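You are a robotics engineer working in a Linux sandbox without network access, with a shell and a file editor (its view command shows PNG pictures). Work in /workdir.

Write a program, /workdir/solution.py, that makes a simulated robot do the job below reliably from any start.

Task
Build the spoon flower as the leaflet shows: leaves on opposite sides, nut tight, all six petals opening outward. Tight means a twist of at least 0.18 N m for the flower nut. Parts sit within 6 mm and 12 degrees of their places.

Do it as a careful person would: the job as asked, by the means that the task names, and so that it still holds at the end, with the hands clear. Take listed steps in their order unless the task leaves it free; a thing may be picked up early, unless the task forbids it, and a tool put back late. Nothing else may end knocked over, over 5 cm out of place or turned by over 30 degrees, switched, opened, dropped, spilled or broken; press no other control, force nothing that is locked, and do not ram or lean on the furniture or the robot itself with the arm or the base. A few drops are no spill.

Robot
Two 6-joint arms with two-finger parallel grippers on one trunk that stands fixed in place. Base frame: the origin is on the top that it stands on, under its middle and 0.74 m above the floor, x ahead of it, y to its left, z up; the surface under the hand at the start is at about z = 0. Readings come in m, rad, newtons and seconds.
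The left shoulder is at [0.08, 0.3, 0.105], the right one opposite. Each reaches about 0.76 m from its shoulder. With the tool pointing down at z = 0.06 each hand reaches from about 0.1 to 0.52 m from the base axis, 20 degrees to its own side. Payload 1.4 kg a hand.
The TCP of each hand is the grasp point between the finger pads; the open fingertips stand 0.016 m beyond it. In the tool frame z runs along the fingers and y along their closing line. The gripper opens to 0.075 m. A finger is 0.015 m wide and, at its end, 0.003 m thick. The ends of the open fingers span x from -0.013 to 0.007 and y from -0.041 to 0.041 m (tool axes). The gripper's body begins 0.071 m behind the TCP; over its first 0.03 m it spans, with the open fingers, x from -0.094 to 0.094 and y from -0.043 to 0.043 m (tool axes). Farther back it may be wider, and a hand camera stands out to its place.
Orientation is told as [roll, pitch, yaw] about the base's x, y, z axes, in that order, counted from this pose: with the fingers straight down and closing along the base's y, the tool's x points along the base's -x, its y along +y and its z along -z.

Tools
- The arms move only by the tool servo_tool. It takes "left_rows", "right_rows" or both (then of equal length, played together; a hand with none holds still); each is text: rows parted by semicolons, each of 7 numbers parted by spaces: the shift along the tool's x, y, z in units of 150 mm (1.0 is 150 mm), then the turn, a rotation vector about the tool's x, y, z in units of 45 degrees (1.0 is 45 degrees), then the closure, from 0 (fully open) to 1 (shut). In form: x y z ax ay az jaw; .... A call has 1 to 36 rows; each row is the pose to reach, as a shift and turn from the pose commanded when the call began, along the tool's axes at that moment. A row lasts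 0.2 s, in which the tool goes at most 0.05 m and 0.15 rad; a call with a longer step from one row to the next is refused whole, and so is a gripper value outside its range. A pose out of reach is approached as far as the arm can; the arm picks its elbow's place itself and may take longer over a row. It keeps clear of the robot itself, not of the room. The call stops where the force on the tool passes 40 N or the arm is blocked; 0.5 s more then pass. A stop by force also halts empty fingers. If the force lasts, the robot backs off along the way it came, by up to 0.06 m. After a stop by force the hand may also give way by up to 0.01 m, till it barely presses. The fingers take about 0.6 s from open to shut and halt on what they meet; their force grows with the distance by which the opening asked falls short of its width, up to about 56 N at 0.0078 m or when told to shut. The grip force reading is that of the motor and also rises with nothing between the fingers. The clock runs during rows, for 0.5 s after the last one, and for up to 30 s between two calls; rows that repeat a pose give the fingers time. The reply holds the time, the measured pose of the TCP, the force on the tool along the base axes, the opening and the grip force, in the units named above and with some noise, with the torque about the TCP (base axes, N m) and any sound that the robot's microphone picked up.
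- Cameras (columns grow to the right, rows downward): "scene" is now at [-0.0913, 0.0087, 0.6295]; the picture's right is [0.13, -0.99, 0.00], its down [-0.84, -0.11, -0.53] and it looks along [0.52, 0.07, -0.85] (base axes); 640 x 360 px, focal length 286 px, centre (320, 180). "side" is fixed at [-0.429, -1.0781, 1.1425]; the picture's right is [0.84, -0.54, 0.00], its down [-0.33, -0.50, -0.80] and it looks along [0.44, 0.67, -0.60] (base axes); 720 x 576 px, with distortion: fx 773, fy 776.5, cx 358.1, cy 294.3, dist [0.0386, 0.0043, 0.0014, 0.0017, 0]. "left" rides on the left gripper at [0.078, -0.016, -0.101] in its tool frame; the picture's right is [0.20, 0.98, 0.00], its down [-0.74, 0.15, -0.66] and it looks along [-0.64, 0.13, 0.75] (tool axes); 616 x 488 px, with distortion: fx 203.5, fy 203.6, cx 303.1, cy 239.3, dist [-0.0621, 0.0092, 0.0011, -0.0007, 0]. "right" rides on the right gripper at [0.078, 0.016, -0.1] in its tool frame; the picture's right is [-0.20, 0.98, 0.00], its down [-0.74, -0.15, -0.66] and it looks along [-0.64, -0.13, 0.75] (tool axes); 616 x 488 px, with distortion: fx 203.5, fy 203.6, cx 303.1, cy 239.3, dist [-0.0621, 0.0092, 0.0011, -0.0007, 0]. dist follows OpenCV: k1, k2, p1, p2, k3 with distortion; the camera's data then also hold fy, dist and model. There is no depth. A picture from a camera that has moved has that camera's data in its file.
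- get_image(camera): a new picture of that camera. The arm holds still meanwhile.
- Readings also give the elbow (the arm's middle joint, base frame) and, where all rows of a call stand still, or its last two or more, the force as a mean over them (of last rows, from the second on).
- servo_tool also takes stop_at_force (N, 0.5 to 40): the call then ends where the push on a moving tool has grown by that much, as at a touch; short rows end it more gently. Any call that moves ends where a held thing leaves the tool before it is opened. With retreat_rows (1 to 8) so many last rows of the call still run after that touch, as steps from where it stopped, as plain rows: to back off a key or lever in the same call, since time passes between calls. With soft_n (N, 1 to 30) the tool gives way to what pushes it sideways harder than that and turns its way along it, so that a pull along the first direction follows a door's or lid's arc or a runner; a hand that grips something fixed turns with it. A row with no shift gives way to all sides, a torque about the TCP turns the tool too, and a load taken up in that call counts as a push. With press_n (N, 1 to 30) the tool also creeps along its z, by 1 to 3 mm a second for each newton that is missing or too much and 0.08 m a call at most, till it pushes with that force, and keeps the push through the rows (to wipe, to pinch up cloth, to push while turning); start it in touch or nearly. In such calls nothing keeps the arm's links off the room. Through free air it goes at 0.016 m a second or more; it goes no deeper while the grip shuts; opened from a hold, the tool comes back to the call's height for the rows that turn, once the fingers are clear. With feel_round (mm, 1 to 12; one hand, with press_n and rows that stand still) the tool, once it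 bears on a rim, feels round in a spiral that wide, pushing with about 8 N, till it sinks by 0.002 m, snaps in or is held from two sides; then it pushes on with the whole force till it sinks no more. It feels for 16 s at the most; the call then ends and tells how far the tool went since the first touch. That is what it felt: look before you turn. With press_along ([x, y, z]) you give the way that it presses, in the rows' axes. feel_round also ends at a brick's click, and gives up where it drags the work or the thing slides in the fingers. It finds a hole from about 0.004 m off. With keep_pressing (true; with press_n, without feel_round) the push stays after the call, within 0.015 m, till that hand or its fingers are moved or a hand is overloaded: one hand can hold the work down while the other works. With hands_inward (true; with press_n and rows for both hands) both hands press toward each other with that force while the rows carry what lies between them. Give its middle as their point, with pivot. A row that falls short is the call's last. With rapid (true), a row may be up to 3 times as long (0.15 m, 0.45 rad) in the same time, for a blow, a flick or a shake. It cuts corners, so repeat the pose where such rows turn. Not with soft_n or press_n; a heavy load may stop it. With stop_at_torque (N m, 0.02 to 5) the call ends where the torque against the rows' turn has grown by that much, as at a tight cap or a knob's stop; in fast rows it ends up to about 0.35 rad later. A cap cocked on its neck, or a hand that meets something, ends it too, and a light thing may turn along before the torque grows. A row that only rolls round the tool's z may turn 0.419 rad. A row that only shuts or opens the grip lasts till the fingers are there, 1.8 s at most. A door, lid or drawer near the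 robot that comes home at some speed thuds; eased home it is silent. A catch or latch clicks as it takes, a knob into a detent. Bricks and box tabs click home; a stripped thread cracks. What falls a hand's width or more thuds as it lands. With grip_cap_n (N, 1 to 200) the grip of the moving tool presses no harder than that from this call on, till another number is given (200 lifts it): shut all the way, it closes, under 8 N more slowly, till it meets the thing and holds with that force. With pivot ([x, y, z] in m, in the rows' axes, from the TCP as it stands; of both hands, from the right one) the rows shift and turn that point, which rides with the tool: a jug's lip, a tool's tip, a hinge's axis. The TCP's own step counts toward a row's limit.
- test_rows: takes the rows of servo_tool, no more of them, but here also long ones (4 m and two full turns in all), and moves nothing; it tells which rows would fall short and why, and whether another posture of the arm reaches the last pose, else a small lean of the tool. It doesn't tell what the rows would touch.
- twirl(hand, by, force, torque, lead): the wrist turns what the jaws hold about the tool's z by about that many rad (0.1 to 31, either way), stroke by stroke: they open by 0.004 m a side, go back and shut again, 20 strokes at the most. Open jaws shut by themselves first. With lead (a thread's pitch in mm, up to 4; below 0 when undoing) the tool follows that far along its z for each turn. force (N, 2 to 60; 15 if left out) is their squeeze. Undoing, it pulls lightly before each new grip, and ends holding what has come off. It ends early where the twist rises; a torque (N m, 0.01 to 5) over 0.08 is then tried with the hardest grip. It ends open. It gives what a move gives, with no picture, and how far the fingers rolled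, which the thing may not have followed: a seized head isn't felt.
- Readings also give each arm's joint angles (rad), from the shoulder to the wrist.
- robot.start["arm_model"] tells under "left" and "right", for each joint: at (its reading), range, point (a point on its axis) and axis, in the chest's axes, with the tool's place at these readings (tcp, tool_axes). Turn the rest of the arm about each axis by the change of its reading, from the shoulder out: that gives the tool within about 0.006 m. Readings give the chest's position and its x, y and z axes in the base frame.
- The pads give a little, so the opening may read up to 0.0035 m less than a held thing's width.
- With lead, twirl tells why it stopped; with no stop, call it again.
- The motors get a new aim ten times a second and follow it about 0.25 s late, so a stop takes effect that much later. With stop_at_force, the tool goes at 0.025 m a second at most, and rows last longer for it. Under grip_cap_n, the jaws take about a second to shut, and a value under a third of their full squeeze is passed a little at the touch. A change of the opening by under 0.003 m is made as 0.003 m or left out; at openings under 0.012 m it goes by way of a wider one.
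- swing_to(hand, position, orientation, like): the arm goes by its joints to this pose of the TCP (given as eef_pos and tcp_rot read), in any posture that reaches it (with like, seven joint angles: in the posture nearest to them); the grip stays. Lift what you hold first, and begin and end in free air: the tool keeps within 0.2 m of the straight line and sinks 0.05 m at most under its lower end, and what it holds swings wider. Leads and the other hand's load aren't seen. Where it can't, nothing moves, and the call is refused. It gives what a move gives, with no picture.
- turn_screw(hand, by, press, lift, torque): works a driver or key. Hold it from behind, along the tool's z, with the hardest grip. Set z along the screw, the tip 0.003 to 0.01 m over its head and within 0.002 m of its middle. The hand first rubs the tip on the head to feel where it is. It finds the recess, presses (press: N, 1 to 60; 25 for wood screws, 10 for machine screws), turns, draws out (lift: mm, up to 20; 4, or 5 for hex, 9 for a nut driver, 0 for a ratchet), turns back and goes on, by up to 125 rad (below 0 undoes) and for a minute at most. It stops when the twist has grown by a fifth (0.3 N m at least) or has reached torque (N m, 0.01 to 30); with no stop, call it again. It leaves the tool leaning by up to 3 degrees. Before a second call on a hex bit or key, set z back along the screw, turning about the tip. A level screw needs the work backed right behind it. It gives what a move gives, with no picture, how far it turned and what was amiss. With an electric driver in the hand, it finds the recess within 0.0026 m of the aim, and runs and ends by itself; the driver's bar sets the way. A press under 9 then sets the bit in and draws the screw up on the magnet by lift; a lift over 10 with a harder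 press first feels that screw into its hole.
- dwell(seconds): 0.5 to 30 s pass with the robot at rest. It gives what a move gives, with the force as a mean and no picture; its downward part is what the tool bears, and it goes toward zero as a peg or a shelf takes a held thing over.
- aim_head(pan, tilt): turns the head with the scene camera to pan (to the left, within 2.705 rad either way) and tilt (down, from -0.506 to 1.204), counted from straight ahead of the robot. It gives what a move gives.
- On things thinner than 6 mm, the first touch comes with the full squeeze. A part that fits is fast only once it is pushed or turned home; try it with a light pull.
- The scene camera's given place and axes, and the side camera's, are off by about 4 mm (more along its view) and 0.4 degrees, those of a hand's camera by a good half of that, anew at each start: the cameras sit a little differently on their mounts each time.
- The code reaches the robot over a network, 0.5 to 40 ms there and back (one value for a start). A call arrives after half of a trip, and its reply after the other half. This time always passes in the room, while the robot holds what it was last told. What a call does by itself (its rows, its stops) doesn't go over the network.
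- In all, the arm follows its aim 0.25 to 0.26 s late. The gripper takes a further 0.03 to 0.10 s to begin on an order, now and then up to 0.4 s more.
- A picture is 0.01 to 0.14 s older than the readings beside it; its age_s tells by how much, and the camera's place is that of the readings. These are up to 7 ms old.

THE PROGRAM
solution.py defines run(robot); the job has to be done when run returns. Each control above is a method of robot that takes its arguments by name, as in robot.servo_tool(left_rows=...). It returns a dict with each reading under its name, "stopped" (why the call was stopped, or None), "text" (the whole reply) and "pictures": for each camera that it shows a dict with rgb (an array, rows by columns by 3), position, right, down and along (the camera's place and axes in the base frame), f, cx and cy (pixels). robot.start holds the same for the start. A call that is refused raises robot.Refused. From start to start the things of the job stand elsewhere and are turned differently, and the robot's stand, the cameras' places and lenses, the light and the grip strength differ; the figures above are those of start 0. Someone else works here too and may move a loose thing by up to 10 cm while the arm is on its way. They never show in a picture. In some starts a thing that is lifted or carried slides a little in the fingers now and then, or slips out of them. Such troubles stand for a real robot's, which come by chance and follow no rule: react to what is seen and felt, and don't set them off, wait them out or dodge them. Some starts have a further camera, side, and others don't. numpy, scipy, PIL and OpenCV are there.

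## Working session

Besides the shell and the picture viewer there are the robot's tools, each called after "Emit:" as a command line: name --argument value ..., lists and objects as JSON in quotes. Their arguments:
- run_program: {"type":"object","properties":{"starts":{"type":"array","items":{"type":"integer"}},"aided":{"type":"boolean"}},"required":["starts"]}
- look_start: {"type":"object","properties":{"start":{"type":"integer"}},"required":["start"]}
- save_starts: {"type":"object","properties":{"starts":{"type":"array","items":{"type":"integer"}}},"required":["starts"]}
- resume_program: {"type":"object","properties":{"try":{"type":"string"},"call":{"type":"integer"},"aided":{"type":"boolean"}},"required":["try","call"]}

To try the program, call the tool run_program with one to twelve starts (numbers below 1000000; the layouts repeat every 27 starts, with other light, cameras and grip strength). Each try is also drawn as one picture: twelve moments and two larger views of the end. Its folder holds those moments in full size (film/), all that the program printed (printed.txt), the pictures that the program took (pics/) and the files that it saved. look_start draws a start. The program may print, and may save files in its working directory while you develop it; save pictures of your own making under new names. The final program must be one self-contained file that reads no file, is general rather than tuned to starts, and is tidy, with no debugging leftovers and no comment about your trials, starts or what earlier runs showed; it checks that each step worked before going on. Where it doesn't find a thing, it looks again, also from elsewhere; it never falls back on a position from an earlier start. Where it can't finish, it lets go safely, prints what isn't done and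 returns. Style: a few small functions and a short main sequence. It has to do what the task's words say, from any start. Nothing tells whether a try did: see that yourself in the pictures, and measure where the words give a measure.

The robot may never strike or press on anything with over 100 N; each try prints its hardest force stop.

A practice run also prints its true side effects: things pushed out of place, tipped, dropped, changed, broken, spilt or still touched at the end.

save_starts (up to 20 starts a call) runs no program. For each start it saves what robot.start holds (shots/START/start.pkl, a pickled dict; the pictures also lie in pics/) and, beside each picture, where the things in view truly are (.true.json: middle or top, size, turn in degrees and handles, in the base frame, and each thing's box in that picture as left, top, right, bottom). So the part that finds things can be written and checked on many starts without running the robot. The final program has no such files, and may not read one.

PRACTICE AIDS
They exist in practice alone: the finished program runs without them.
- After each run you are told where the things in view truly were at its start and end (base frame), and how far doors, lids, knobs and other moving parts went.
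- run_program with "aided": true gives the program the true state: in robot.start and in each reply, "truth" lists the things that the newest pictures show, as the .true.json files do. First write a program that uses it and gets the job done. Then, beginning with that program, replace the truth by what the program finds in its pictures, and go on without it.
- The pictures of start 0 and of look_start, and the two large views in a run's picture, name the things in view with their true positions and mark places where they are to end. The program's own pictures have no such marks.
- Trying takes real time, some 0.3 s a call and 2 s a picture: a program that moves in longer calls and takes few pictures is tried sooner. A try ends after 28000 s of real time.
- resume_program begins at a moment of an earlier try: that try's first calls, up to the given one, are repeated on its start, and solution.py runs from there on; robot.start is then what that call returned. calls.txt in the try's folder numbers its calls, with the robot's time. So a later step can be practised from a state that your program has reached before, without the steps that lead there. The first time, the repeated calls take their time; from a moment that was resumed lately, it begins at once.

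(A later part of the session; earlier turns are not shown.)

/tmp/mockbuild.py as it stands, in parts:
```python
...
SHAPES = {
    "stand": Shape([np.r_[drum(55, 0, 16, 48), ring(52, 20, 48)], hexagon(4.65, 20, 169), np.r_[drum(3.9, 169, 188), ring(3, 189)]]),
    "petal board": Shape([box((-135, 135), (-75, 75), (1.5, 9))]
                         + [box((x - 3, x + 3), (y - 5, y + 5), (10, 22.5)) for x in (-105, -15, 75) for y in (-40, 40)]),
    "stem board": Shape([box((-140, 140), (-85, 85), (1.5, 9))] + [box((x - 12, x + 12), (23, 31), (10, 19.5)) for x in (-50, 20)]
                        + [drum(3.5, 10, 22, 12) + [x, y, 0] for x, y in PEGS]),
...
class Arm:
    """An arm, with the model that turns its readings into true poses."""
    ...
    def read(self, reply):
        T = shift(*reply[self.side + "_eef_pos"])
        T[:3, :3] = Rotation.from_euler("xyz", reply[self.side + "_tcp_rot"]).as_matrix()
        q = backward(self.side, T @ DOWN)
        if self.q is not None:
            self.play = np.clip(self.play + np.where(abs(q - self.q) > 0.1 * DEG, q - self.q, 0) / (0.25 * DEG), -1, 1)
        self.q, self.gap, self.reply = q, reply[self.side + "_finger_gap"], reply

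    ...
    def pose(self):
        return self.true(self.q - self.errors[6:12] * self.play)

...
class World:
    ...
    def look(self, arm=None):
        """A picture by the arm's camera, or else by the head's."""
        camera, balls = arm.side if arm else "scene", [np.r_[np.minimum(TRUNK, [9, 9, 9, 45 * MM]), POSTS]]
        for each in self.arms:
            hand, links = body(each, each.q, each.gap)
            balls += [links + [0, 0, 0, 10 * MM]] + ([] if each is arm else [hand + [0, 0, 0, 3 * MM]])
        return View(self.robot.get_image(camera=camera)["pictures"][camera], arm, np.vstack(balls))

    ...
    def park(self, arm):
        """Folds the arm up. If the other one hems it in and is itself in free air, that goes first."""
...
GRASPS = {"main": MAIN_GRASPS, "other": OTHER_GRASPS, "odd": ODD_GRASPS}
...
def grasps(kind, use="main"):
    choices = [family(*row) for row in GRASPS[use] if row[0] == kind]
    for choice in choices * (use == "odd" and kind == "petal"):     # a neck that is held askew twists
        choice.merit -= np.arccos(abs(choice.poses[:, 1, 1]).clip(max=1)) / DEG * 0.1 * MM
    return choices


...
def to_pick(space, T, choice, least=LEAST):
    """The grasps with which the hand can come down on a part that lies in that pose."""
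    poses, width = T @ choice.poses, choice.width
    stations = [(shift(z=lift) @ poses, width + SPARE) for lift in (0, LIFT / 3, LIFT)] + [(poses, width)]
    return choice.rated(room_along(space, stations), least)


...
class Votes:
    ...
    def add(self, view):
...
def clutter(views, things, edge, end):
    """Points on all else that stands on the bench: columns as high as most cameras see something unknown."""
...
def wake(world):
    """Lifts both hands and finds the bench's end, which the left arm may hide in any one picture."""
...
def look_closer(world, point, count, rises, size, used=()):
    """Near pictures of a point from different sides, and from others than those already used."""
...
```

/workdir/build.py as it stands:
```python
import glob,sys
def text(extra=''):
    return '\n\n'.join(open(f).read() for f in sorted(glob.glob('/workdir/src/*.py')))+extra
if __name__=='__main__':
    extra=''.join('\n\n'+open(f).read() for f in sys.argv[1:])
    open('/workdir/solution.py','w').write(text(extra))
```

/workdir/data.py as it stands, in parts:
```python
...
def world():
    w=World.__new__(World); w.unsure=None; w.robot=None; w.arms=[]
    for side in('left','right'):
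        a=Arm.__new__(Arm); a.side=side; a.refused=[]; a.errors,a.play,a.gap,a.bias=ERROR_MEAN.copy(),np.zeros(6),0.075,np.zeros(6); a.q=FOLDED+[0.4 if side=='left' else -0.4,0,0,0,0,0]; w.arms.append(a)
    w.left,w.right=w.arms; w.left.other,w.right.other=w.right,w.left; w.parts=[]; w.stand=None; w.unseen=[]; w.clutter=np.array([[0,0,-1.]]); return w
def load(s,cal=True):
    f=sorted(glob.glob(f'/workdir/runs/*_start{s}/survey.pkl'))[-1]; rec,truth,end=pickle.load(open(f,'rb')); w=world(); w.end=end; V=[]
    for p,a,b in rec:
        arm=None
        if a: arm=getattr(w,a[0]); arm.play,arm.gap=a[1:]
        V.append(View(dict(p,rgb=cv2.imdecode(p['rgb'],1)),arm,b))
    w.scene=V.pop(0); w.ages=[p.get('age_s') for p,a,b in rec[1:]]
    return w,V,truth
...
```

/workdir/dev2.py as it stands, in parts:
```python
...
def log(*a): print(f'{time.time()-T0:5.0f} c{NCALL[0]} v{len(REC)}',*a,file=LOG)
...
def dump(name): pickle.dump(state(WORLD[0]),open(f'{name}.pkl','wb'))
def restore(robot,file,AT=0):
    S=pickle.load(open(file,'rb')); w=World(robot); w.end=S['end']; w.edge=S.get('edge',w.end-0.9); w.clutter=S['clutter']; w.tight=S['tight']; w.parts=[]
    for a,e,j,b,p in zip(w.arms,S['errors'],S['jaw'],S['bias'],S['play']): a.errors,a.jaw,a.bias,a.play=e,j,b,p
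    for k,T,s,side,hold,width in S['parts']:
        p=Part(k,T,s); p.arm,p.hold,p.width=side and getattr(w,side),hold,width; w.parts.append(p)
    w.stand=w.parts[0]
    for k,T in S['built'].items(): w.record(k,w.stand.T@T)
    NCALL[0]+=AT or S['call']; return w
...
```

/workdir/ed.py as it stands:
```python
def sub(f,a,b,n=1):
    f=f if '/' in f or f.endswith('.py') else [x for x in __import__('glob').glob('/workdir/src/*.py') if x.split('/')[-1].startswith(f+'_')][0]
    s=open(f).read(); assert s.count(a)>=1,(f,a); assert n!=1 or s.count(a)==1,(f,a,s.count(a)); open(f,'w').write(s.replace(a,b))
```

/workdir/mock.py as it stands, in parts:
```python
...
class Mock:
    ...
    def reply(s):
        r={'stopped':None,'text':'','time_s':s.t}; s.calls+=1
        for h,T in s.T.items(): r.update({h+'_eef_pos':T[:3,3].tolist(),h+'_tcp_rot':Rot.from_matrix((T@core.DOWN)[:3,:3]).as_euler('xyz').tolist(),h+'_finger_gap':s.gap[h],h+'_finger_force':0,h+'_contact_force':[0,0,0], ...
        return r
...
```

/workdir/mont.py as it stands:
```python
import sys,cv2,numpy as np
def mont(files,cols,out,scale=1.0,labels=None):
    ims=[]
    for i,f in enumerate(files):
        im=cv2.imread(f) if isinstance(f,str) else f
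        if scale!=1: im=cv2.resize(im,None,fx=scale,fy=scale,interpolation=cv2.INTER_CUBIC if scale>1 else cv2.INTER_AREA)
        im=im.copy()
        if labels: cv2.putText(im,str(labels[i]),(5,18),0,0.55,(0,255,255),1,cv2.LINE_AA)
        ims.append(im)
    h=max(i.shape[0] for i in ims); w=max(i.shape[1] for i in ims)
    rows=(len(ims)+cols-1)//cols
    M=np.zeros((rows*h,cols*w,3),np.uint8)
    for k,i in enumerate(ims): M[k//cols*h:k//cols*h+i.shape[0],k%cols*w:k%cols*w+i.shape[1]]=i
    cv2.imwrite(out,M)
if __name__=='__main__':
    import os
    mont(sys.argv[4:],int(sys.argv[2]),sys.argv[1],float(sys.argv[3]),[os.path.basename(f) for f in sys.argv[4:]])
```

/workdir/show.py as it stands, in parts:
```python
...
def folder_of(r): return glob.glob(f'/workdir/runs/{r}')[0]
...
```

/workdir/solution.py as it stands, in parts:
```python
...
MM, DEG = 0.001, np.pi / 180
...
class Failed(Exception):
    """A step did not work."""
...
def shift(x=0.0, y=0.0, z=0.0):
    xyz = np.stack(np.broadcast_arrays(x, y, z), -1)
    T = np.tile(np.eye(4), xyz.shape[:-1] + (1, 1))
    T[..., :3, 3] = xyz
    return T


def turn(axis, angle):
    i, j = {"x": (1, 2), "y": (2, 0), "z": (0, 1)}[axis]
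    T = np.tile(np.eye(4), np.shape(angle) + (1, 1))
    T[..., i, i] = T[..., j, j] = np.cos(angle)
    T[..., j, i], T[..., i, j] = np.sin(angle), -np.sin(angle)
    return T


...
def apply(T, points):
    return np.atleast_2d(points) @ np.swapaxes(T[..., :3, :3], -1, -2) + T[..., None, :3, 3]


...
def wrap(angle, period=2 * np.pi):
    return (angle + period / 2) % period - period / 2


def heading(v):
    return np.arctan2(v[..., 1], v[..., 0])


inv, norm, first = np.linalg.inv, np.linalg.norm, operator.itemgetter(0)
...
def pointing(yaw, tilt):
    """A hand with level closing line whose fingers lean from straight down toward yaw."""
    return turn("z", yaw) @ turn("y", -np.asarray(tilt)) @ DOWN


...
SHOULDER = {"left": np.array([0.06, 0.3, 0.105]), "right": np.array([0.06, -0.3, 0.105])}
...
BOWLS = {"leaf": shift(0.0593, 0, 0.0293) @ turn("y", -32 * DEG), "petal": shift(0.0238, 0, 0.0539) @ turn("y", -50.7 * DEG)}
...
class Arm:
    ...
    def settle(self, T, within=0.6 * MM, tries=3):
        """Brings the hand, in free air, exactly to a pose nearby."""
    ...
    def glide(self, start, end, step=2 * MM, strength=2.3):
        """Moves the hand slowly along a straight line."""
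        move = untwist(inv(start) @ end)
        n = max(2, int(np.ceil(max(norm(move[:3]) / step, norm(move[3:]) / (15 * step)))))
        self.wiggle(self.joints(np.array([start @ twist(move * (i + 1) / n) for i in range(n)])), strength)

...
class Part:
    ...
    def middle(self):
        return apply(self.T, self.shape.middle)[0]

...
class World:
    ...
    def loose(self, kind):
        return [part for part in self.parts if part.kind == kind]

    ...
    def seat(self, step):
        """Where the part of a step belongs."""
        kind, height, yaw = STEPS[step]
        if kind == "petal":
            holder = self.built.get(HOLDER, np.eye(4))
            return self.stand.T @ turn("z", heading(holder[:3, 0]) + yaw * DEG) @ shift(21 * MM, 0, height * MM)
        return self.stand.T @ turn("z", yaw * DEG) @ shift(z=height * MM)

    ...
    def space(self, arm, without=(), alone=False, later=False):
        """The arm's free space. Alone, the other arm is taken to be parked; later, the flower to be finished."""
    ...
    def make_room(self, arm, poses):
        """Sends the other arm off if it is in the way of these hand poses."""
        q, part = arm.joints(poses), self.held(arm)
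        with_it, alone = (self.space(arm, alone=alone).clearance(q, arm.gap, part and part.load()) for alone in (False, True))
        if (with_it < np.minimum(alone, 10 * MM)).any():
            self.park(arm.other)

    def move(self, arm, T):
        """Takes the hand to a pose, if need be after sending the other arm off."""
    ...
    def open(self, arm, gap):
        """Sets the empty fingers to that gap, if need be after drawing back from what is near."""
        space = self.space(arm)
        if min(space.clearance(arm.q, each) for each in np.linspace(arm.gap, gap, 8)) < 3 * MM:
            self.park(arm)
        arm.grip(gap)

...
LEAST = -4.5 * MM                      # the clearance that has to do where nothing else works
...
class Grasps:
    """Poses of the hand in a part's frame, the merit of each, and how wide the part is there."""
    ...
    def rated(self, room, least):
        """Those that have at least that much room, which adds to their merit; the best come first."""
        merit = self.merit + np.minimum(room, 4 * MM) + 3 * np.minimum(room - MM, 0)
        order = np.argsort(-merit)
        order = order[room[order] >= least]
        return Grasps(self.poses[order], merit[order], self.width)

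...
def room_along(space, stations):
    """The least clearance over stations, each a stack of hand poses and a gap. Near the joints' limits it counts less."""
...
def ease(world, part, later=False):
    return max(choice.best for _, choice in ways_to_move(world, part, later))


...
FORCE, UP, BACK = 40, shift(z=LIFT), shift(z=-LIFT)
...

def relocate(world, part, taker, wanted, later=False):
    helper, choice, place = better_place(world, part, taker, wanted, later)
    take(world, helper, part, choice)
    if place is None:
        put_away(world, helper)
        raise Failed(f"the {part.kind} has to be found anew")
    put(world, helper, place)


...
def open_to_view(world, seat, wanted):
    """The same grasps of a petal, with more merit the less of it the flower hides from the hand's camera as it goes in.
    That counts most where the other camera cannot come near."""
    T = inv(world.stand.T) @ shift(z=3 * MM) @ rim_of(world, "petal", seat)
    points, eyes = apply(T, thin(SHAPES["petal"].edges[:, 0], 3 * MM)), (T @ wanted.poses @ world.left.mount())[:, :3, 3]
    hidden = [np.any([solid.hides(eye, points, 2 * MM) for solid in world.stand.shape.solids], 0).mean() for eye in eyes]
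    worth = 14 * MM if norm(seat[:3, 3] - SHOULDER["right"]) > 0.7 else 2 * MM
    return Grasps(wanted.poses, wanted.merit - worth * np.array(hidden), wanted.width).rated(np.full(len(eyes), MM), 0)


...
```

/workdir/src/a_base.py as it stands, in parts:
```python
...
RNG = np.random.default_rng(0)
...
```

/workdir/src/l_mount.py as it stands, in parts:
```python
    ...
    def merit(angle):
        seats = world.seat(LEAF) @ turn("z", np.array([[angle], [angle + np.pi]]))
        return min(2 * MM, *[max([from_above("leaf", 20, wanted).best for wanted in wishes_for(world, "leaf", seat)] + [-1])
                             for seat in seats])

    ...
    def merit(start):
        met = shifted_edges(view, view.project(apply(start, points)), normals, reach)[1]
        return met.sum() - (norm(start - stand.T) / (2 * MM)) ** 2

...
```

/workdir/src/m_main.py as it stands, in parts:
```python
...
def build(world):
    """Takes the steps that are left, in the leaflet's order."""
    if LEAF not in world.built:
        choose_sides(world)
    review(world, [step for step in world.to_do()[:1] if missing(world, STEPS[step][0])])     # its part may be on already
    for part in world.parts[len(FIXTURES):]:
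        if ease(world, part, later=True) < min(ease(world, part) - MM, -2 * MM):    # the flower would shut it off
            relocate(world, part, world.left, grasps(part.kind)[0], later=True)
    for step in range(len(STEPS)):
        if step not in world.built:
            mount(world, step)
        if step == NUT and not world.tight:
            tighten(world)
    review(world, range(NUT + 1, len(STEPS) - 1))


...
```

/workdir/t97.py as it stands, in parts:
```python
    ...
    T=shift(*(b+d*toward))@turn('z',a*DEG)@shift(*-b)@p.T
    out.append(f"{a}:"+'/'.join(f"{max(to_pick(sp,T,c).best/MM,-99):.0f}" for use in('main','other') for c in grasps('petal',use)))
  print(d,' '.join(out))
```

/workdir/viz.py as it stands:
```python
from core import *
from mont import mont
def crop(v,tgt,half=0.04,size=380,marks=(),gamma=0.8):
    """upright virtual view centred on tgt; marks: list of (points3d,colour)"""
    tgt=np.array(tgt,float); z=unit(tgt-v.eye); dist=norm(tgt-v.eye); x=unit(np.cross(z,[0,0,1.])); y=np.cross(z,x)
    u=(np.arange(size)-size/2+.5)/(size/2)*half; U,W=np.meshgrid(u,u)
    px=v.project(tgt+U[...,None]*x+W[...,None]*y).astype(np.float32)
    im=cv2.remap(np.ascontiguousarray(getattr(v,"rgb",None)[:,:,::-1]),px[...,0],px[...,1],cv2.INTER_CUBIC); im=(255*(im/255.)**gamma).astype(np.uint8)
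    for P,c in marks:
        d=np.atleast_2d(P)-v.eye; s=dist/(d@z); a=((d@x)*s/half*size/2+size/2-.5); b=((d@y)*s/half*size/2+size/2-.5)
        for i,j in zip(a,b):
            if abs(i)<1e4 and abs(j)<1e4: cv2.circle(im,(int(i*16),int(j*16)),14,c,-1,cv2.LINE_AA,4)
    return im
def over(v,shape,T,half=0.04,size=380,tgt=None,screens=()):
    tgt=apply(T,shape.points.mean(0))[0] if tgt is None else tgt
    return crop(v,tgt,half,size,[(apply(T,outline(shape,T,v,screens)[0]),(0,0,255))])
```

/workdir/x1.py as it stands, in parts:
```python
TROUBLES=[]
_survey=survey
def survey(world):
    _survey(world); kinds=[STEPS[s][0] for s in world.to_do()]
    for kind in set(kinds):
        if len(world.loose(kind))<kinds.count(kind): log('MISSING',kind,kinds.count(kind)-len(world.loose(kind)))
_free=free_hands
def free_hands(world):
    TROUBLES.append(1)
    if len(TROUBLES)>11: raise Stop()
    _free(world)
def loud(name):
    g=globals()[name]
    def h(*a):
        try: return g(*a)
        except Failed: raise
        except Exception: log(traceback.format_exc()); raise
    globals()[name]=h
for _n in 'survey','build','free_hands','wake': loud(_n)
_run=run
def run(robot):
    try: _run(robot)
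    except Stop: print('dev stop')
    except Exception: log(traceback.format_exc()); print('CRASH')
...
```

```bash
cd /workdir; export OMP_NUM_THREADS=1; python3 - <<'E'
from ed import *
sub('l','''    worth = 14 * MM if norm(seat[:3, 3] - SHOULDER["right"]) > 0.7 else 2 * MM
    return Grasps(wanted.poses, wanted.merit - worth * np.array(hidden), wanted.width).rated(np.full(len(eyes), MM), 0)
''','''    loss = np.array(hidden) * (14 * MM if norm(seat[:3, 3] - SHOULDER["right"]) > 0.7 else 2 * MM)
    return wanted.rated(4 * MM - loss, -3 * MM - loss.min())
''')
sub('k','''def relocate(world, part, taker, wanted, later=False):
''','''def swivel(world, part):
    """With the shut fingertips, sweeps the tang of a petal round its bowl till it points at the arm. Tells whether there was room."""
    tip, neck = apply(part.T, [apply(BOWLS["petal"], [20 * MM, 0, 0])[0], [0, 0, 17 * MM]]) * [1, 1, 0]
    arm = min(world.arms, key=lambda arm: norm(SHOULDER[arm.side] - tip))
    angle = wrap(heading(SHOULDER[arm.side] - tip) - heading(neck - tip))
    spots = tip + apply(turn("z", np.linspace(0, angle, 9) - np.sign(angle) * np.linspace(28, 12, 9) * DEG), neck - tip)[:, 0]
    hands = np.array([pointing(yaw * DEG, tilt * DEG) @ turn("z", roll * DEG) @ shift(z=-14.5 * MM)
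                      for yaw in AROUND for tilt in range(0, 51, 5) for roll in range(0, 360, 45)])
    ways = shift(*spots[:, :2].T, 5 * MM)[:, None] @ hands
    ways = np.r_[UP @ ways[:1], ways, UP @ ways[-1:]]
    room = room_along(world.space(arm, [part], alone=True), [(poses, 0) for poses in ways])
    way = ways[:, (room.clip(max=0) + hands[:, 2, 2] * -MM).argmax()]
    if room.max() < LEAST or abs(angle) < 30 * DEG:
        return False
    world.open(arm, 0)
    world.make_room(arm, way)
    world.move(arm, way[0])
    arm.settle(way[0], 1.5 * MM)
    arm.glide(way[0], way[1], 3 * MM)
    for start, end in zip(way[1:], way[2:]):
        arm.glide(start, end, 3 * MM)
    return True


def relocate(world, part, taker, wanted, later=False):
    if part.kind == "petal" and ease(world, part, later) < -8 * MM and swivel(world, part):
        raise Failed("a petal that was hard to reach has to be found anew")
''')
E
python3 build.py dev2.py x1.py; sed -n 1,30p data.py; cat x2.py | head -30; cat > t98.py <<'E'
from show import *
import solution as S
f=folder_of('063_start308')
w=restore(pickle.load(open(f'{f}/mount12.pkl','rb')))
part=max(w.loose("petal"),key=lambda p:p.middle[0])
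tip, neck = apply(part.T, [apply(BOWLS["petal"], [20 * MM, 0, 0])[0], [0, 0, 17 * MM]]) * [1, 1, 0]
print(tip,neck,apply(part.T,BOWLS['petal'][:3,3]),apply(part.T@BOWLS['petal'],[[0.02,0,0],[0,0,0.02]]),apply(part.T,[0,0,0]))
arm=w.left
angle = wrap(heading(SHOULDER[arm.side] - tip) - heading(neck - tip)); print(angle/DEG)
spots = tip + apply(turn("z", np.linspace(0, angle, 9) - np.sign(angle) * np.linspace(28, 12, 9) * DEG), neck - tip)[:, 0]; print(spots.round(3))
keys=[(yaw,tilt,roll) for yaw in AROUND for tilt in range(0, 51, 5) for roll in range(0, 360, 45)]
hands = np.array([pointing(yaw * DEG, tilt * DEG) @ turn("z", roll * DEG) @ shift(z=-14.5 * MM) for yaw,tilt,roll in keys])
ways = shift(*spots[:, :2].T, 5 * MM)[:, None] @ hands
ways = np.r_[UP @ ways[:1], ways, UP @ ways[-1:]]
sp=w.space(arm, [part], alone=True)
room = room_along(sp, [(poses, 0) for poses in ways])
for k in np.argsort(-room)[:8]: print(keys[k],round(room[k]/MM,1),[round(float(room_along(sp,[(x[k:k+1],0)])[0])/MM) for x in ways])
E
timeout 100 python3 t98.py
```

```text
"""offline replay of survey records"""
from core import *
import pickle,glob,os,time
NAME={'stem sleeve':'sleeve','spoon leaf':'leaf','petal holder':'holder','centre disc':'disc','flower nut':'nut','spoon petal':'petal'}
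def truth_pose(t):
    k=NAME[t['name']]; return k,shift(*t['centre'])@turn('z',t['yaw']*DEG)@turn('y',t['tilt']*DEG)@shift(*-SHAPES[k].middle)
def world():
    w=World.__new__(World); w.unsure=None; w.robot=None; w.arms=[]
    for side in('left','right'):
        a=Arm.__new__(Arm); a.side=side; a.refused=[]; a.errors,a.play,a.gap,a.bias=ERROR_MEAN.copy(),np.zeros(6),0.075,np.zeros(6); a.q=FOLDED+[0.4 if side=='left' else -0.4,0,0,0,0,0]; w.arms.append(a)
    w.left,w.right=w.arms; w.left.other,w.right.other=w.right,w.left; w.parts=[]; w.stand=None; w.unseen=[]; w.clutter=np.array([[0,0,-1.]]); return w
def load(s,cal=True):
    f=sorted(glob.glob(f'/workdir/runs/*_start{s}/survey.pkl'))[-1]; rec,truth,end=pickle.load(open(f,'rb')); w=world(); w.end=end; V=[]
    for p,a,b in rec:
        arm=None
        if a: arm=getattr(w,a[0]); arm.play,arm.gap=a[1:]
        V.append(View(dict(p,rgb=cv2.imdecode(p['rgb'],1)),arm,b))
    w.scene=V.pop(0); w.ages=[p.get('age_s') for p,a,b in rec[1:]]
    return w,V,truth
def kind(t): return NAME.get(t['name'],t['name'].replace(' parts','').replace('flower ',''))
def calibrated(s):
    """cached: views calibrated on stand and boards"""
    w,V,truth=load(s); f=f'/tmp/cal{s}.pkl'
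    if not os.path.exists(f):
        FLAT=np.array([0.03,0.03,1e-4,1e-4,1e-4,0.2]); Q=Votes(V,w.end); things=[]
        for k in('stand','stem board','petal board'):
            G=[guess(Q,k,0,p,0) for p in Q.peaks(k) if all(norm((p-t.middle)[:2])>0.1 for t in things)]; T,m=max(G,key=lambda g:g[1]); T[2,3]=0
            p=Part(k,T); p.spread=FLAT; things.append(p)
        calibrate(w.arms,V,things,(50,40,30,24,18,12,8,6,4,3,2,2,1.5))
        pickle.dump(([a.errors for a in w.arms],[v.noise for v in V],[(p.kind,p.T) for p in things]),open(f,'wb'))
LIMIT=2000
def run(robot):
    try:
        world=World(robot); wake(world); survey(world); kinds=[s[0] for s in STEPS]
        for kind in set(kinds):
            if len(world.loose(kind))<kinds.count(kind): log('MISSING',kind,kinds.count(kind)-len(world.loose(kind)))
    except Stop: print('dev stop')
    except Exception: log(traceback.format_exc()); print('CRASH')
    log('END','cpu',round(time.process_time()),'MB',__import__('resource').getrusage(0).ru_maxrss//1024)
[0.61 0.62 0.  ] [0.59 0.68 0.  ] [[0.61 0.64 0.01]] [[0.61 0.62 0.01]
 [0.61 0.63 0.03]] [[0.59 0.69 0.  ]]
100.70636741913646
[[0.62 0.68 0.  ]
 [0.61 0.68 0.  ]
 [0.59 0.68 0.  ]
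 [0.58 0.67 0.  ]
 [0.56 0.66 0.  ]
 [0.56 0.65 0.  ]
 [0.55 0.63 0.  ]
 [0.55 0.61 0.  ]
 [0.55 0.6  0.  ]]
(12, 50, 90) -8.0 [-8, -14, -9, -2, 0, 2, 1, -2, -6, -18, -22]
(60, 50, 270) -11.8 [-12, -15, -13, -13, -8, -14, -22, -22, -24, -34, -29]
(48, 50, 270) -13.1 [-13, -11, -12, -13, -19, -27, -18, -9, -18, -21, -23]
(12, 45, 90) -15.3 [-15, -21, -6, -1, 0, 2, 2, -1, -6, -19, -12]
(36, 50, 270) -17.6 [-18, -11, -20, -26, -14, -4, 0, -1, 0, -1, -2]
(12, 50, 225) -19.1 [-19, -17, -17, -17, -17, -17, -23, -25, -26, -25, 1]
(36, 45, 270) -19.6 [-20, -16, -19, -27, -18, -7, -1, 2, 0, -2, 3]
(24, 50, 270) -19.9 [-20, -22, -12, -2, 2, 2, 2, -1, -1, -1, 15]
```

```bash
cd /workdir; export OMP_NUM_THREADS=1; cat >> t98.py <<'E'
print()
keys=np.array([(yaw,tilt,roll) for yaw in range(-20,90,5) for tilt in range(25, 75, 4) for roll in range(0, 360, 15)])
hands = pointing(keys[:,0] * DEG, keys[:,1] * DEG) @ turn("z", keys[:,2] * DEG) @ shift(z=-14.5 * MM)
ways = shift(*spots[:, :2].T, 5 * MM)[:, None] @ hands
for name in 'mount12','survey0':
    w=restore(pickle.load(open(f'{f}/{name}.pkl','rb'))); part=max(w.loose("petal"),key=lambda p:p.middle[0]); sp=w.space(w.left, [part], alone=True)
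    R=np.array([room_along(sp,[(x,0)]) for x in ways])
    for r in R: print([(keys[k].tolist(),round(r[k]/MM,1)) for k in np.argsort(-r)[:3]],(r>-3*MM).sum())
    r=R.min(0); print('all',[(keys[k].tolist(),round(r[k]/MM,1)) for k in np.argsort(-r)[:5]])
E
timeout 100 python3 t98.py | tail -21
```

```text
[([-5, 69, 45], np.float64(-1.2)), ([-5, 65, 75], np.float64(-1.4)), ([0, 65, 75], np.float64(-1.6))] 18
[([5, 53, 90], np.float64(1.1)), ([-5, 57, 75], np.float64(0.8)), ([0, 57, 75], np.float64(0.8))] 40
[([5, 53, 90], np.float64(1.2)), ([-5, 49, 75], np.float64(1.1)), ([0, 49, 75], np.float64(1.1))] 117
[([10, 45, 90], np.float64(2.1)), ([25, 49, 270], np.float64(2.0)), ([10, 49, 90], np.float64(2.0))] 238
[([25, 41, 270], np.float64(2.2)), ([25, 45, 270], np.float64(2.1)), ([10, 45, 90], np.float64(2.1))] 411
[([25, 33, 270], np.float64(2.4)), ([25, 37, 270], np.float64(2.3)), ([20, 41, 270], np.float64(2.2))] 544
[([20, 29, 270], np.float64(2.5)), ([25, 29, 270], np.float64(2.5)), ([20, 33, 270], np.float64(2.4))] 673
[([15, 29, 270], np.float64(2.5)), ([20, 29, 270], np.float64(2.5)), ([25, 29, 270], np.float64(2.5))] 745
[([10, 29, 270], np.float64(2.5)), ([15, 29, 270], np.float64(2.5)), ([20, 29, 270], np.float64(2.5))] 681
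all [([0, 57, 75], np.float64(-5.1)), ([-5, 57, 75], np.float64(-5.6)), ([-10, 57, 75], np.float64(-6.4)), ([-10, 53, 75], np.float64(-6.6)), ([-5, 57, 60], np.float64(-8.1))]
[([5, 45, 75], np.float64(1.2)), ([-5, 49, 75], np.float64(1.1)), ([0, 49, 75], np.float64(1.1))] 65
[([10, 41, 90], np.float64(2.1)), ([5, 41, 75], np.float64(1.4)), ([10, 41, 75], np.float64(1.4))] 108
[([15, 41, 90], np.float64(2.2)), ([10, 45, 90], np.float64(2.1)), ([10, 49, 90], np.float64(2.0))] 202
[([15, 33, 90], np.float64(2.4)), ([15, 37, 90], np.float64(2.2)), ([15, 41, 90], np.float64(2.1))] 345
[([15, 33, 90], np.float64(2.3)), ([15, 37, 90], np.float64(2.2)), ([25, 41, 270], np.float64(2.2))] 514
[([25, 33, 270], np.float64(2.4)), ([25, 37, 270], np.float64(2.3)), ([15, 37, 90], np.float64(2.2))] 657
[([20, 29, 270], np.float64(2.5)), ([20, 33, 270], np.float64(2.4)), ([25, 33, 270], np.float64(2.4))] 792
[([15, 25, 270], np.float64(2.6)), ([10, 29, 270], np.float64(2.5)), ([15, 29, 270], np.float64(2.5))] 857
[([10, 25, 270], np.float64(2.6)), ([15, 25, 270], np.float64(2.6)), ([5, 29, 270], np.float64(2.5))] 837
all [([5, 49, 60], np.float64(-1.1)), ([0, 45, 75], np.float64(-1.3)), ([0, 49, 75], np.float64(-1.3)), ([10, 45, 90], np.float64(-1.9)), ([15, 53, 75], np.float64(-2.1))]
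```

```bash
cd /workdir; export OMP_NUM_THREADS=1; python3 - <<'E'
from ed import *
s=open('src/k_pick.py').read()
a=s.index('def swivel('); b=s.index('def relocate(')
s=s[:a]+'''def swivel(world, part):
    """If there is room for it, sweeps the tang of a lying petal round its bowl toward the arm, with the shut fingertips."""
    def draw(low, high):
        return RNG.uniform(low, high, 8000) * DEG

    tip, neck = apply(part.T, [apply(BOWLS["petal"], [20 * MM, 0, 0])[0], [0, 0, 17 * MM]]) * [1, 1, 0]
    arm = min(world.arms, key=lambda arm: norm(SHOULDER[arm.side] - tip))
    angle = wrap(heading(SHOULDER[arm.side] - tip) - heading(neck - tip))
    angles = np.linspace(0, angle, 9) - np.sign(angle) * 24 * DEG      # the fingers keep behind the tang
    spots = tip + apply(turn("z", angles), neck - tip)[:, 0] + [0, 0, apply(part.T, part.shape.skin)[:, 2].min() + 5 * MM]
    yaws = heading(tip - SHOULDER[arm.side]) + draw(-50, 50) + np.outer(np.linspace(0, 1, 9), draw(-30, 30))
    ways = shift(*spots.T)[:, None] @ pointing(yaws, draw(20, 60)) @ turn("z", draw(-180, 180)) @ shift(z=-14.5 * MM)
    ways = np.r_[UP @ ways[:1], ways, UP @ ways[-1:]]
    room = room_along(world.space(arm, [part], alone=True), [(poses, 0) for poses in ways])
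    way = ways[:, room.argmax()]
    if room.max() < LEAST or abs(angle) < 45 * DEG:
        return
    world.open(arm, 0)
    world.make_room(arm, way)
    world.move(arm, way[0])
    arm.settle(way[0], 1.5 * MM)
    for start, end in zip(way, way[1:]):
        arm.glide(start, end, 3 * MM)
    raise Failed("a petal was out of reach and has to be found anew")


'''+s[b:]
s=s.replace('''    if part.kind == "petal" and ease(world, part, later) < -8 * MM and swivel(world, part):
        raise Failed("a petal that was hard to reach has to be found anew")
''','')
open('src/k_pick.py','w').write(s)
sub('m','''        if ease(world, part, later=True) < min(ease(world, part) - MM, -2 * MM):    # the flower would shut it off
''','''        now = ease(world, part)
        if part.kind == "petal" and now < -8 * MM:
            swivel(world, part)
        if ease(world, part, later=True) < min(now - MM, -2 * MM):      # the flower would shut it off
''')
E
python3 build.py dev2.py x1.py; grep -n "^KINDS" -A4 src/*.py; cat core.py | head; cat > x4.py <<'E'
LIMIT=900
def run(robot):
    try:
        f='/workdir/runs/063_start308/survey0.pkl'
        world=World(robot); wake(world); w=restore(robot,f); 
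        part=max(w.loose('petal'),key=lambda p:p.middle[0]); log('ease',ease(w,part),part.middle)
        for arm in w.arms: w.park(arm)
        _g=Arm.glide
        def g(s,a,b,*r):
            _g(s,a,b,*r); log('glide',(s.pose@shift(z=14.5*MM))[:3,3]/MM,(s.pose-b)[:3,3]/MM,s.reply['left_contact_force'],s.q/DEG)
            if N[0]%3==1: w.look(s); log([ (t['centre'],t['yaw'],t['tilt']) for t in w.robot.truth if t['name']=='spoon petal' and t['centre'][0]>0.53])
            N[0]+=1
        N=[0]; Arm.glide=g
        try: swivel(w,part); log('no room')
        except Failed as e: log(e)
        Arm.glide=_g
        for v in look_closer(w,part.middle,1,(0.3,1),0.06,[]): log([ (t['centre'],t['yaw'],t['tilt']) for t in w.robot.truth if t['name']=='spoon petal' and t['centre'][0]>0.5])
        t=[t for t in w.robot.truth if t['name']=='spoon petal' and t['centre'][0]>0.53][0]
        part.T=shift(*t['centre'])@turn('z',t['yaw']*DEG)@turn('y',t['tilt']*DEG)@shift(*-SHAPES['petal'].middle)
        log('ease',ease(w,part),ease(w,part,True)); dump('swivelled')
    except Stop: print('dev stop')
    except Exception: log(traceback.format_exc()); print('CRASH')
E
cat > t99.py <<'E'
from show import *
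seen=set()
for f in sorted(glob.glob('runs/06[0-3]_start*'),reverse=True):
    n=int(f.split('start')[1])%27
    if n in seen or not os.path.exists(f'{f}/survey0.pkl'): continue
    seen.add(n); w=restore(pickle.load(open(f'{f}/survey0.pkl','rb')))
    print(f[5:],n,sorted(round(max(ease(w,p),-1)/MM) for p in w.loose('petal'))[:3],flush=True)
E
timeout 200 python3 t99.py; python3 build.py dev2.py x4.py
```

```text
src/i_find.py:8:KINDS = {"stand": ("slate", [0]), "stem board": ("wood", [0]), "petal board": ("wood", [0]),
src/i_find.py-9-         "holder": ("steel", [0, 180]), "petal": ("steel", [58, -130]), "leaf": ("green", [20, -160]),
src/i_find.py-10-         "sleeve": ("green", [0, 90]), "disc": ("orange", [0]), "nut": ("yellow", [0, 93, 180])}
src/i_find.py-11-# Turns that leave a part's outline much the same.
src/i_find.py-12-TWINS = {kind: [frame @ turn(axis, np.pi) @ inv(frame) for axis in "xyz"] for kind, frame in BOWLS.items()}
import glob
for _f in sorted(glob.glob('/workdir/src/*.py')): exec(compile(open(_f).read(),_f,'exec'))
np.set_printoptions(precision=2,suppress=True,linewidth=200)
_vinit=View.__init__
def _keep(s,p,*a): _vinit(s,p,*a); s.rgb=p['rgb']
View.__init__=_keep
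063_start321 24 [2, 2, 3]
063_start320 23 [-20, 2, 4]
063_start319 22 [1, 3, 4]
063_start318 21 [-9, -2, 1]
063_start312 15 [2, 3, 3]
063_start308 11 [-17, -3, 1]
063_start304 7 [0, 1, 4]
063_start300 3 [-6, -2, 0]
063_start298 1 [-3, -2, 2]
062_start187 25 [-1, 1, 2]
062_start182 20 [0, 2, 2]
062_start179 17 [3, 3, 4]
062_start176 14 [-5, 2, 3]
062_start175 13 [2, 3, 3]
062_start171 9 [2, 3, 4]
062_start170 8 [-1, 2, 2]
060_start154 19 [-7, -1, 3]
060_start141 6 [-6, 3, 4]
060_start140 5 [-28, 2, 3]
060_start137 2 [-8, 2, 2]
060_start135 0 [-1000, 0, 2]
```

```bash
cd /workdir; export OMP_NUM_THREADS=1; python3 - <<'E'
from ed import *
sub('m','''        if part.kind == "petal" and now < -8 * MM:
''','''        if part.kind == "petal" and now < -8 * MM and min(norm(part.middle - at) for at in SHOULDER.values()) > 0.58:
''')
E
python3 build.py dev2.py x4.py
```

```text
(no output)
```

Emit:
run_program --starts '[308]' --aided true

```text
start 308: the program ran to its end; ended at 73 s after 35 calls; force stops 0; side effects: none; picture: runs/064_start308/film.png
truly, at the start (base frame, m): stem sleeve middle [0.228, 0.373, 0.018], turned 68.0 degrees; stem sleeve middle [0.42, 0.196, 0.028], turned 146.0 degrees; stem sleeve middle [0.191, 0.32, 0.018], turned -87.0 degrees; spoon leaf middle [0.184, 0.078, 0.012], turned -23.0 degrees; spoon leaf middle [0.144, 0.386, 0.012], turned -140.0 degrees; petal holder middle [0.376, 0.059, 0.009], turned 80.0 degrees; centre disc middle [0.272, 0.454, 0.004], turned 75.0 degrees; spoon petal middle [0.274, 0.671, 0.003], turned 170.0 degrees; spoon petal middle [0.606, 0.649, 0.003], turned -70.0 degrees; spoon petal middle [0.078, 0.584, 0.003], turned -164.0 degrees; spoon petal middle [0.358, 0.525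, 0.015], turned -44.0 degrees; spoon petal middle [0.484, 0.371, 0.003], turned 1.0 degrees; spoon petal middle [0.454, 0.572, 0.013], turned -44.0 degrees; flower nut middle [0.125, 0.508, 0.013], turned 95.0 degrees; guard nut middle [0.368, -0.278, 0.108], turned -90.0 degrees; roller guard middle [0.368, -0.23, 0.106], turned -90.0 degrees
truly, at the end (base frame, m): stem sleeve middle [0.228, 0.373, 0.018], turned 68.0 degrees; stem sleeve middle [0.42, 0.196, 0.028], turned 146.0 degrees; stem sleeve middle [0.191, 0.32, 0.018], turned -87.0 degrees; spoon leaf middle [0.184, 0.078, 0.012], turned -23.0 degrees; spoon leaf middle [0.144, 0.386, 0.012], turned -140.0 degrees; petal holder middle [0.376, 0.059, 0.009], turned 80.0 degrees; centre disc middle [0.272, 0.454, 0.004], turned 75.0 degrees; spoon petal middle [0.274, 0.671, 0.003], turned 170.0 degrees; spoon petal middle [0.544, 0.59, 0.005], turned -69.0 degrees; spoon petal middle [0.078, 0.584, 0.003], turned -164.0 degrees; spoon petal middle [0.358, 0.525, 0.015], turned -44.0 degrees; spoon petal middle [0.484, 0.371, 0.003], turned 1.0 degrees; spoon petal middle [0.454, 0.572, 0.013], turned -44.0 degrees; flower nut middle [0.125, 0.508, 0.013], turned 95.0 degrees; petal board middle [0.37, 0.58, 0.012], turned -90.0 degrees; guard nut middle [0.368, -0.278, 0.108], turned -90.0 degrees
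```

```bash
cd /workdir; cut -c1-220 runs/064_start308/log.txt; python3 - <<'E'
import pickle,cv2,numpy as np,glob
ims=[]
for n in range(3,8):
    try: p=pickle.load(open(f'/workdir/runs/064_start308/view{n}.pkl','rb'))[0]
    except Exception: continue
    ims.append(cv2.imdecode(p['rgb'],1)[60:400,120:520,::-1])
while len(ims)%3: ims.append(ims[0]*0)
cv2.imwrite('/workdir/v/a.png',np.vstack([np.hstack(ims[i:i+3]) for i in range(0,len(ims),3)]))
E
```

```text
    7 c177 v3 ease -0.0174535042968284 [0.6  0.65 0.  ]
   16 c185 v3 glide [619.74 681.59  12.69] [-0.02  1.53 10.62] [-0.8, -0.8, 1.1] [35.71 61.33 48.66 26.45 19.28 93.58]
   17 c186 v3 glide [612.14 679.21   0.83] [ 5.85  0.07 -1.27] [1.7, 1.2, -0.8] [36.23 59.34 55.32 21.97 20.36 94.95]
   18 c187 v4 [([0.602, 0.648, 0.003], -74.0, 58)]
   19 c188 v4 glide [600.8  674.05   1.28] [ 7.52 -1.35 -0.83] [3.5, 3.3, 0.6] [36.69 55.81 61.91 19.24 21.27 95.73]
   20 c189 v4 glide [587.71 667.76   1.58] [ 6.39 -1.27 -0.51] [2.5, 2.7, -0.2] [37.08 52.13 68.69 16.5  21.79 96.48]
   21 c190 v4 glide [576.44 661.39   1.81] [ 5.42  1.07 -0.3 ] [0.6, 0.5, -0.1] [37.32 48.98 74.61 13.77 22.12 96.97]
   22 c191 v5 [([0.566, 0.631, 0.003], -78.0, 58)]
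   23 c192 v5 glide [567.56 653.57   2.31] [4.75 3.99 0.2 ] [2.8, 1.5, 0.2] [37.31 46.32 79.39 11.75 22.39 97.12]
   24 c193 v5 glide [559.76 643.36   2.24] [2.7  6.   0.15] [2.7, 2.7, -0.2] [36.97 43.74 84.07  9.78 22.34 97.29]
   25 c194 v5 glide [556.45 630.58   2.18] [2.41 6.4  0.1 ] [0.8, 1.2, -0.4] [36.07 41.71 87.74  8.13 21.98 97.11]
   26 c195 v6 [([0.543, 0.604, 0.003], -81.0, 58)]
   27 c196 v6 glide [555.9  620.09   3.66] [1.92 9.3  1.52] [0.5, 1.8, 0.1] [35.05 40.09 90.71  6.08 21.26 96.47]
   29 c197 v6 glide [549.27 610.9   19.74] [ -4.32   0.48 -16.97] [-0.8, -0.6, -1.9] [34.7  37.52 88.98 13.17 21.38 96.19]
   29 c197 v6 a petal was out of reach and has to be found anew
   30 c199 v7    closer 6l0.16 2
   30 c199 v7 [([0.544, 0.59, 0.005], -69.0, 56)]
   31 c199 v7 ease -0.0020602545073614203 -0.0020602545073614203
```

View /workdir/v/a.png

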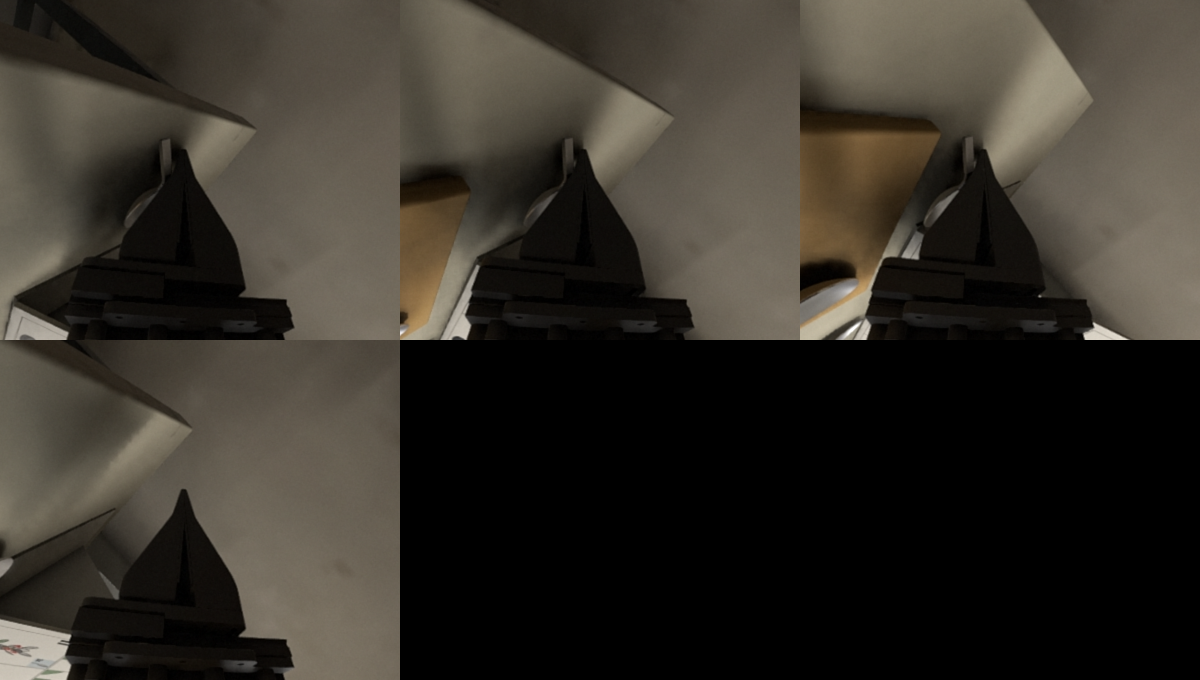

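```bash
cd /workdir; export OMP_NUM_THREADS=1; cat > t100.py <<'E'
from show import *
f=folder_of('063_start308')
w=restore(pickle.load(open(f'{f}/survey0.pkl','rb')))
p=max(w.loose("petal"),key=lambda p:p.middle[0]); sp=w.space(w.left,[p],alone=True); T0=p.T; m=p.middle
toward=heading(SHOULDER['left']-m); print(toward/DEG)
for a in (-20,0,15,30):
  out=[]
  for d in (0.05,0.07,0.09,0.11):
   for r in (0,25):
    T=shift(d*np.cos(toward+a*DEG),d*np.sin(toward+a*DEG))@shift(*m)@turn('z',r*DEG)@shift(*-m)@T0
    out.append(f"{d}/{r}[{sp.tree.query(apply(T,p.shape.skin))[0].min()/MM:.0f}]:"+'/'.join(f"{max(to_pick(sp,T,c).best/MM,-99):.0f}".replace('-99','.') for use in GRASPS for c in grasps('petal',use)))
  print(a,' '.join(out))
T=shift(0.544,0.59,0.003)@shift(*-m)@T0
for use in GRASPS:
    for c in grasps('petal',use):
        g=to_pick(sp,T,c)
        for k in range(min(3,len(g.poses))): print(use,c.width,round(g.merit[k]/MM,1),'tilt',round(np.arccos(-(T@g.poses[k])[2,2])/DEG),'askew',round(np.arccos(abs(g.poses[k][1,1]))/DEG))
E
timeout 100 python3 t100.py
```

```text
-147.29778988770443
-20 0.05/0[19]:./././-4 0.05/25[23]:./././-1 0.07/0[15]:./././-3 0.07/25[5]:./././-1 0.09/0[0]:./././-11 0.09/25[1]:./././-8 0.11/0[0]:./././-11 0.11/25[1]:./././-8
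0 0.05/0[3]:./././-7 0.05/25[12]:./././0 0.07/0[1]:./././-1 0.07/25[1]:./././2 0.09/0[0]:./././-9 0.09/25[1]:./././-9 0.11/0[0]:./././-8 0.11/25[0]:./././-7
15 0.05/0[1]:./././-5 0.05/25[7]:./././0 0.07/0[1]:./././-2 0.07/25[1]:./././2 0.09/0[0]:./././-0 0.09/25[1]:./././2 0.11/0[1]:./././0 0.11/25[0]:./././-2
30 0.05/0[1]:./././-10 0.05/25[1]:./././0 0.07/0[0]:./././-2 0.07/25[1]:./././2 0.09/0[1]:./././-2 0.09/25[0]:./././-5 0.11/0[0]:./././-8 0.11/25[0]:./././-7
odd 0.0055 -0.4 tilt 27 askew 24
odd 0.0055 -1.3 tilt 31 askew 30
odd 0.0055 -1.8 tilt 29 askew 24
```

```bash
cd /workdir; export OMP_NUM_THREADS=1; python3 - <<'E'
from ed import *
s=open('src/k_pick.py').read()
a=s.index('def swivel('); b=s.index('def relocate(')
s=s[:a]+'''def drag(world, arm, part):
    """If there is room for it, hooks the shut fingertips behind the neck of a far petal and draws it nearer."""
    def draw(low, high):
        return RNG.uniform(low, high, 8000) * DEG

    def line(angle):
        return np.outer(np.linspace(24, -60, 7) * MM, [np.cos(angle), np.sin(angle), 0])

    space, skin = world.space(arm, [part], alone=True), apply(part.T, part.shape.skin)
    neck = np.r_[apply(part.T, [0, 0, 17 * MM])[0, :2], skin[:, 2].min() + 5 * MM]
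    outward = heading(neck - SHOULDER[arm.side])
    steps = max(map(line, outward + np.array([0, 10, -10, 20, -20]) * DEG),
                key=lambda steps: space.tree.query(skin + (steps[2:, None] - steps[2] + steps[3]))[0].min())
    sense = np.sign(wrap(outward - heading(part.middle - neck)))    # turning with the fingers, it comes to lie more lengthwise
    yaws = outward + draw(-50, 50) + np.outer(np.linspace(0, sense, 7), draw(0, 40))
    ways = shift(*(neck + steps).T)[:, None] @ pointing(yaws, draw(20, 60)) @ turn("z", draw(-180, 180)) @ shift(z=-14.5 * MM)
    ways = np.r_[UP @ ways[:1], ways, UP @ ways[-1:]]
    room = room_along(space, [(poses, 0) for poses in ways])
    if room.max() > LEAST:
        way = ways[:, (room + 4 * MM * sense * yaws[-1] - (room <= LEAST)).argmax()]
        world.open(arm, 0)
        world.make_room(arm, way)
        world.move(arm, way[0])
        arm.settle(way[0], 1.5 * MM)
        for start, end in zip(way, way[1:]):
            arm.glide(start, end, 3 * MM)
        raise Failed("a petal was out of reach and has to be found anew")


'''+s[b:]
s=s.replace("skin + (steps[2:, None] - steps[2] + steps[3])","skin + steps[2:, None] * 1.2")
open('src/k_pick.py','w').write(s)
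sub('m','''        now = ease(world, part)
        if part.kind == "petal" and now < -8 * MM and min(norm(part.middle - at) for at in SHOULDER.values()) > 0.58:
            swivel(world, part)
''','''        now, arm = ease(world, part), world.arms[int(part.middle[1] < 0)]
        if part.kind == "petal" and now < -8 * MM and norm(part.middle - SHOULDER[arm.side]) > 0.58:
            drag(world, arm, part)
''')
s=open('x4.py').read()
s=s.replace("swivel(w,part)","drag(w,w.left,part)").replace("if N[0]%3==1:","if N[0]%3==5:").replace("dump('swivelled')","dump('swivelled'); part.T=shift(-2.5*MM,1*MM)@part.T; w.clutter=w.clutter[cKDTree(apply(part.T,part.shape.skin)[:,:2]).query(w.clutter[:,:2])[0]>0.003]; relocate(w,part,w.left,grasps('petal')[0],later=True); look_closer(w,part.middle,1,(0.3,1),0.06,[])")
open('x4.py','w').write(s)
E
python3 build.py dev2.py x4.py
```

```text
(no output)
```

Emit:
run_program --starts '[308]' --aided true

```text
start 308: the program ran to its end; ended at 128 s after 52 calls; force stops 0; side effects: none; picture: runs/065_start308/film.png
truly, at the start (base frame, m): stem sleeve middle [0.228, 0.373, 0.018], turned 68.0 degrees; stem sleeve middle [0.42, 0.196, 0.028], turned 146.0 degrees; stem sleeve middle [0.191, 0.32, 0.018], turned -87.0 degrees; spoon leaf middle [0.184, 0.078, 0.012], turned -23.0 degrees; spoon leaf middle [0.144, 0.386, 0.012], turned -140.0 degrees; petal holder middle [0.376, 0.059, 0.009], turned 80.0 degrees; centre disc middle [0.272, 0.454, 0.004], turned 75.0 degrees; spoon petal middle [0.274, 0.671, 0.003], turned 170.0 degrees; spoon petal middle [0.606, 0.649, 0.003], turned -70.0 degrees; spoon petal middle [0.078, 0.584, 0.003], turned -164.0 degrees; spoon petal middle [0.358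, 0.525, 0.015], turned -44.0 degrees; spoon petal middle [0.484, 0.371, 0.003], turned 1.0 degrees; spoon petal middle [0.454, 0.572, 0.013], turned -44.0 degrees; flower nut middle [0.125, 0.508, 0.013], turned 95.0 degrees; guard nut middle [0.368, -0.278, 0.108], turned -90.0 degrees; roller guard middle [0.368, -0.23, 0.106], turned -90.0 degrees
truly, at the end (base frame, m): stem sleeve middle [0.228, 0.373, 0.018], turned 68.0 degrees; stem sleeve middle [0.42, 0.196, 0.028], turned 146.0 degrees; stem sleeve middle [0.191, 0.32, 0.018], turned -87.0 degrees; spoon leaf middle [0.184, 0.078, 0.012], turned -23.0 degrees; spoon leaf middle [0.144, 0.386, 0.012], turned -140.0 degrees; petal holder middle [0.376, 0.059, 0.009], turned 80.0 degrees; centre disc middle [0.272, 0.454, 0.004], turned 75.0 degrees; spoon petal middle [0.274, 0.671, 0.003], turned 170.0 degrees; spoon petal middle [0.5, 0.703, 0.0], turned -61.0 degrees; spoon petal middle [0.078, 0.584, 0.003], turned -164.0 degrees; spoon petal middle [0.358, 0.525, 0.015], turned -44.0 degrees; spoon petal middle [0.484, 0.371, 0.003], turned 1.0 degrees; spoon petal middle [0.454, 0.572, 0.013], turned -44.0 degrees; flower nut middle [0.125, 0.508, 0.013], turned 95.0 degrees; petal board middle [0.37, 0.58, 0.012], turned -90.0 degrees; guard nut middle [0.368, -0.278, 0.108], turned -90.0 degrees
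CRASH
```

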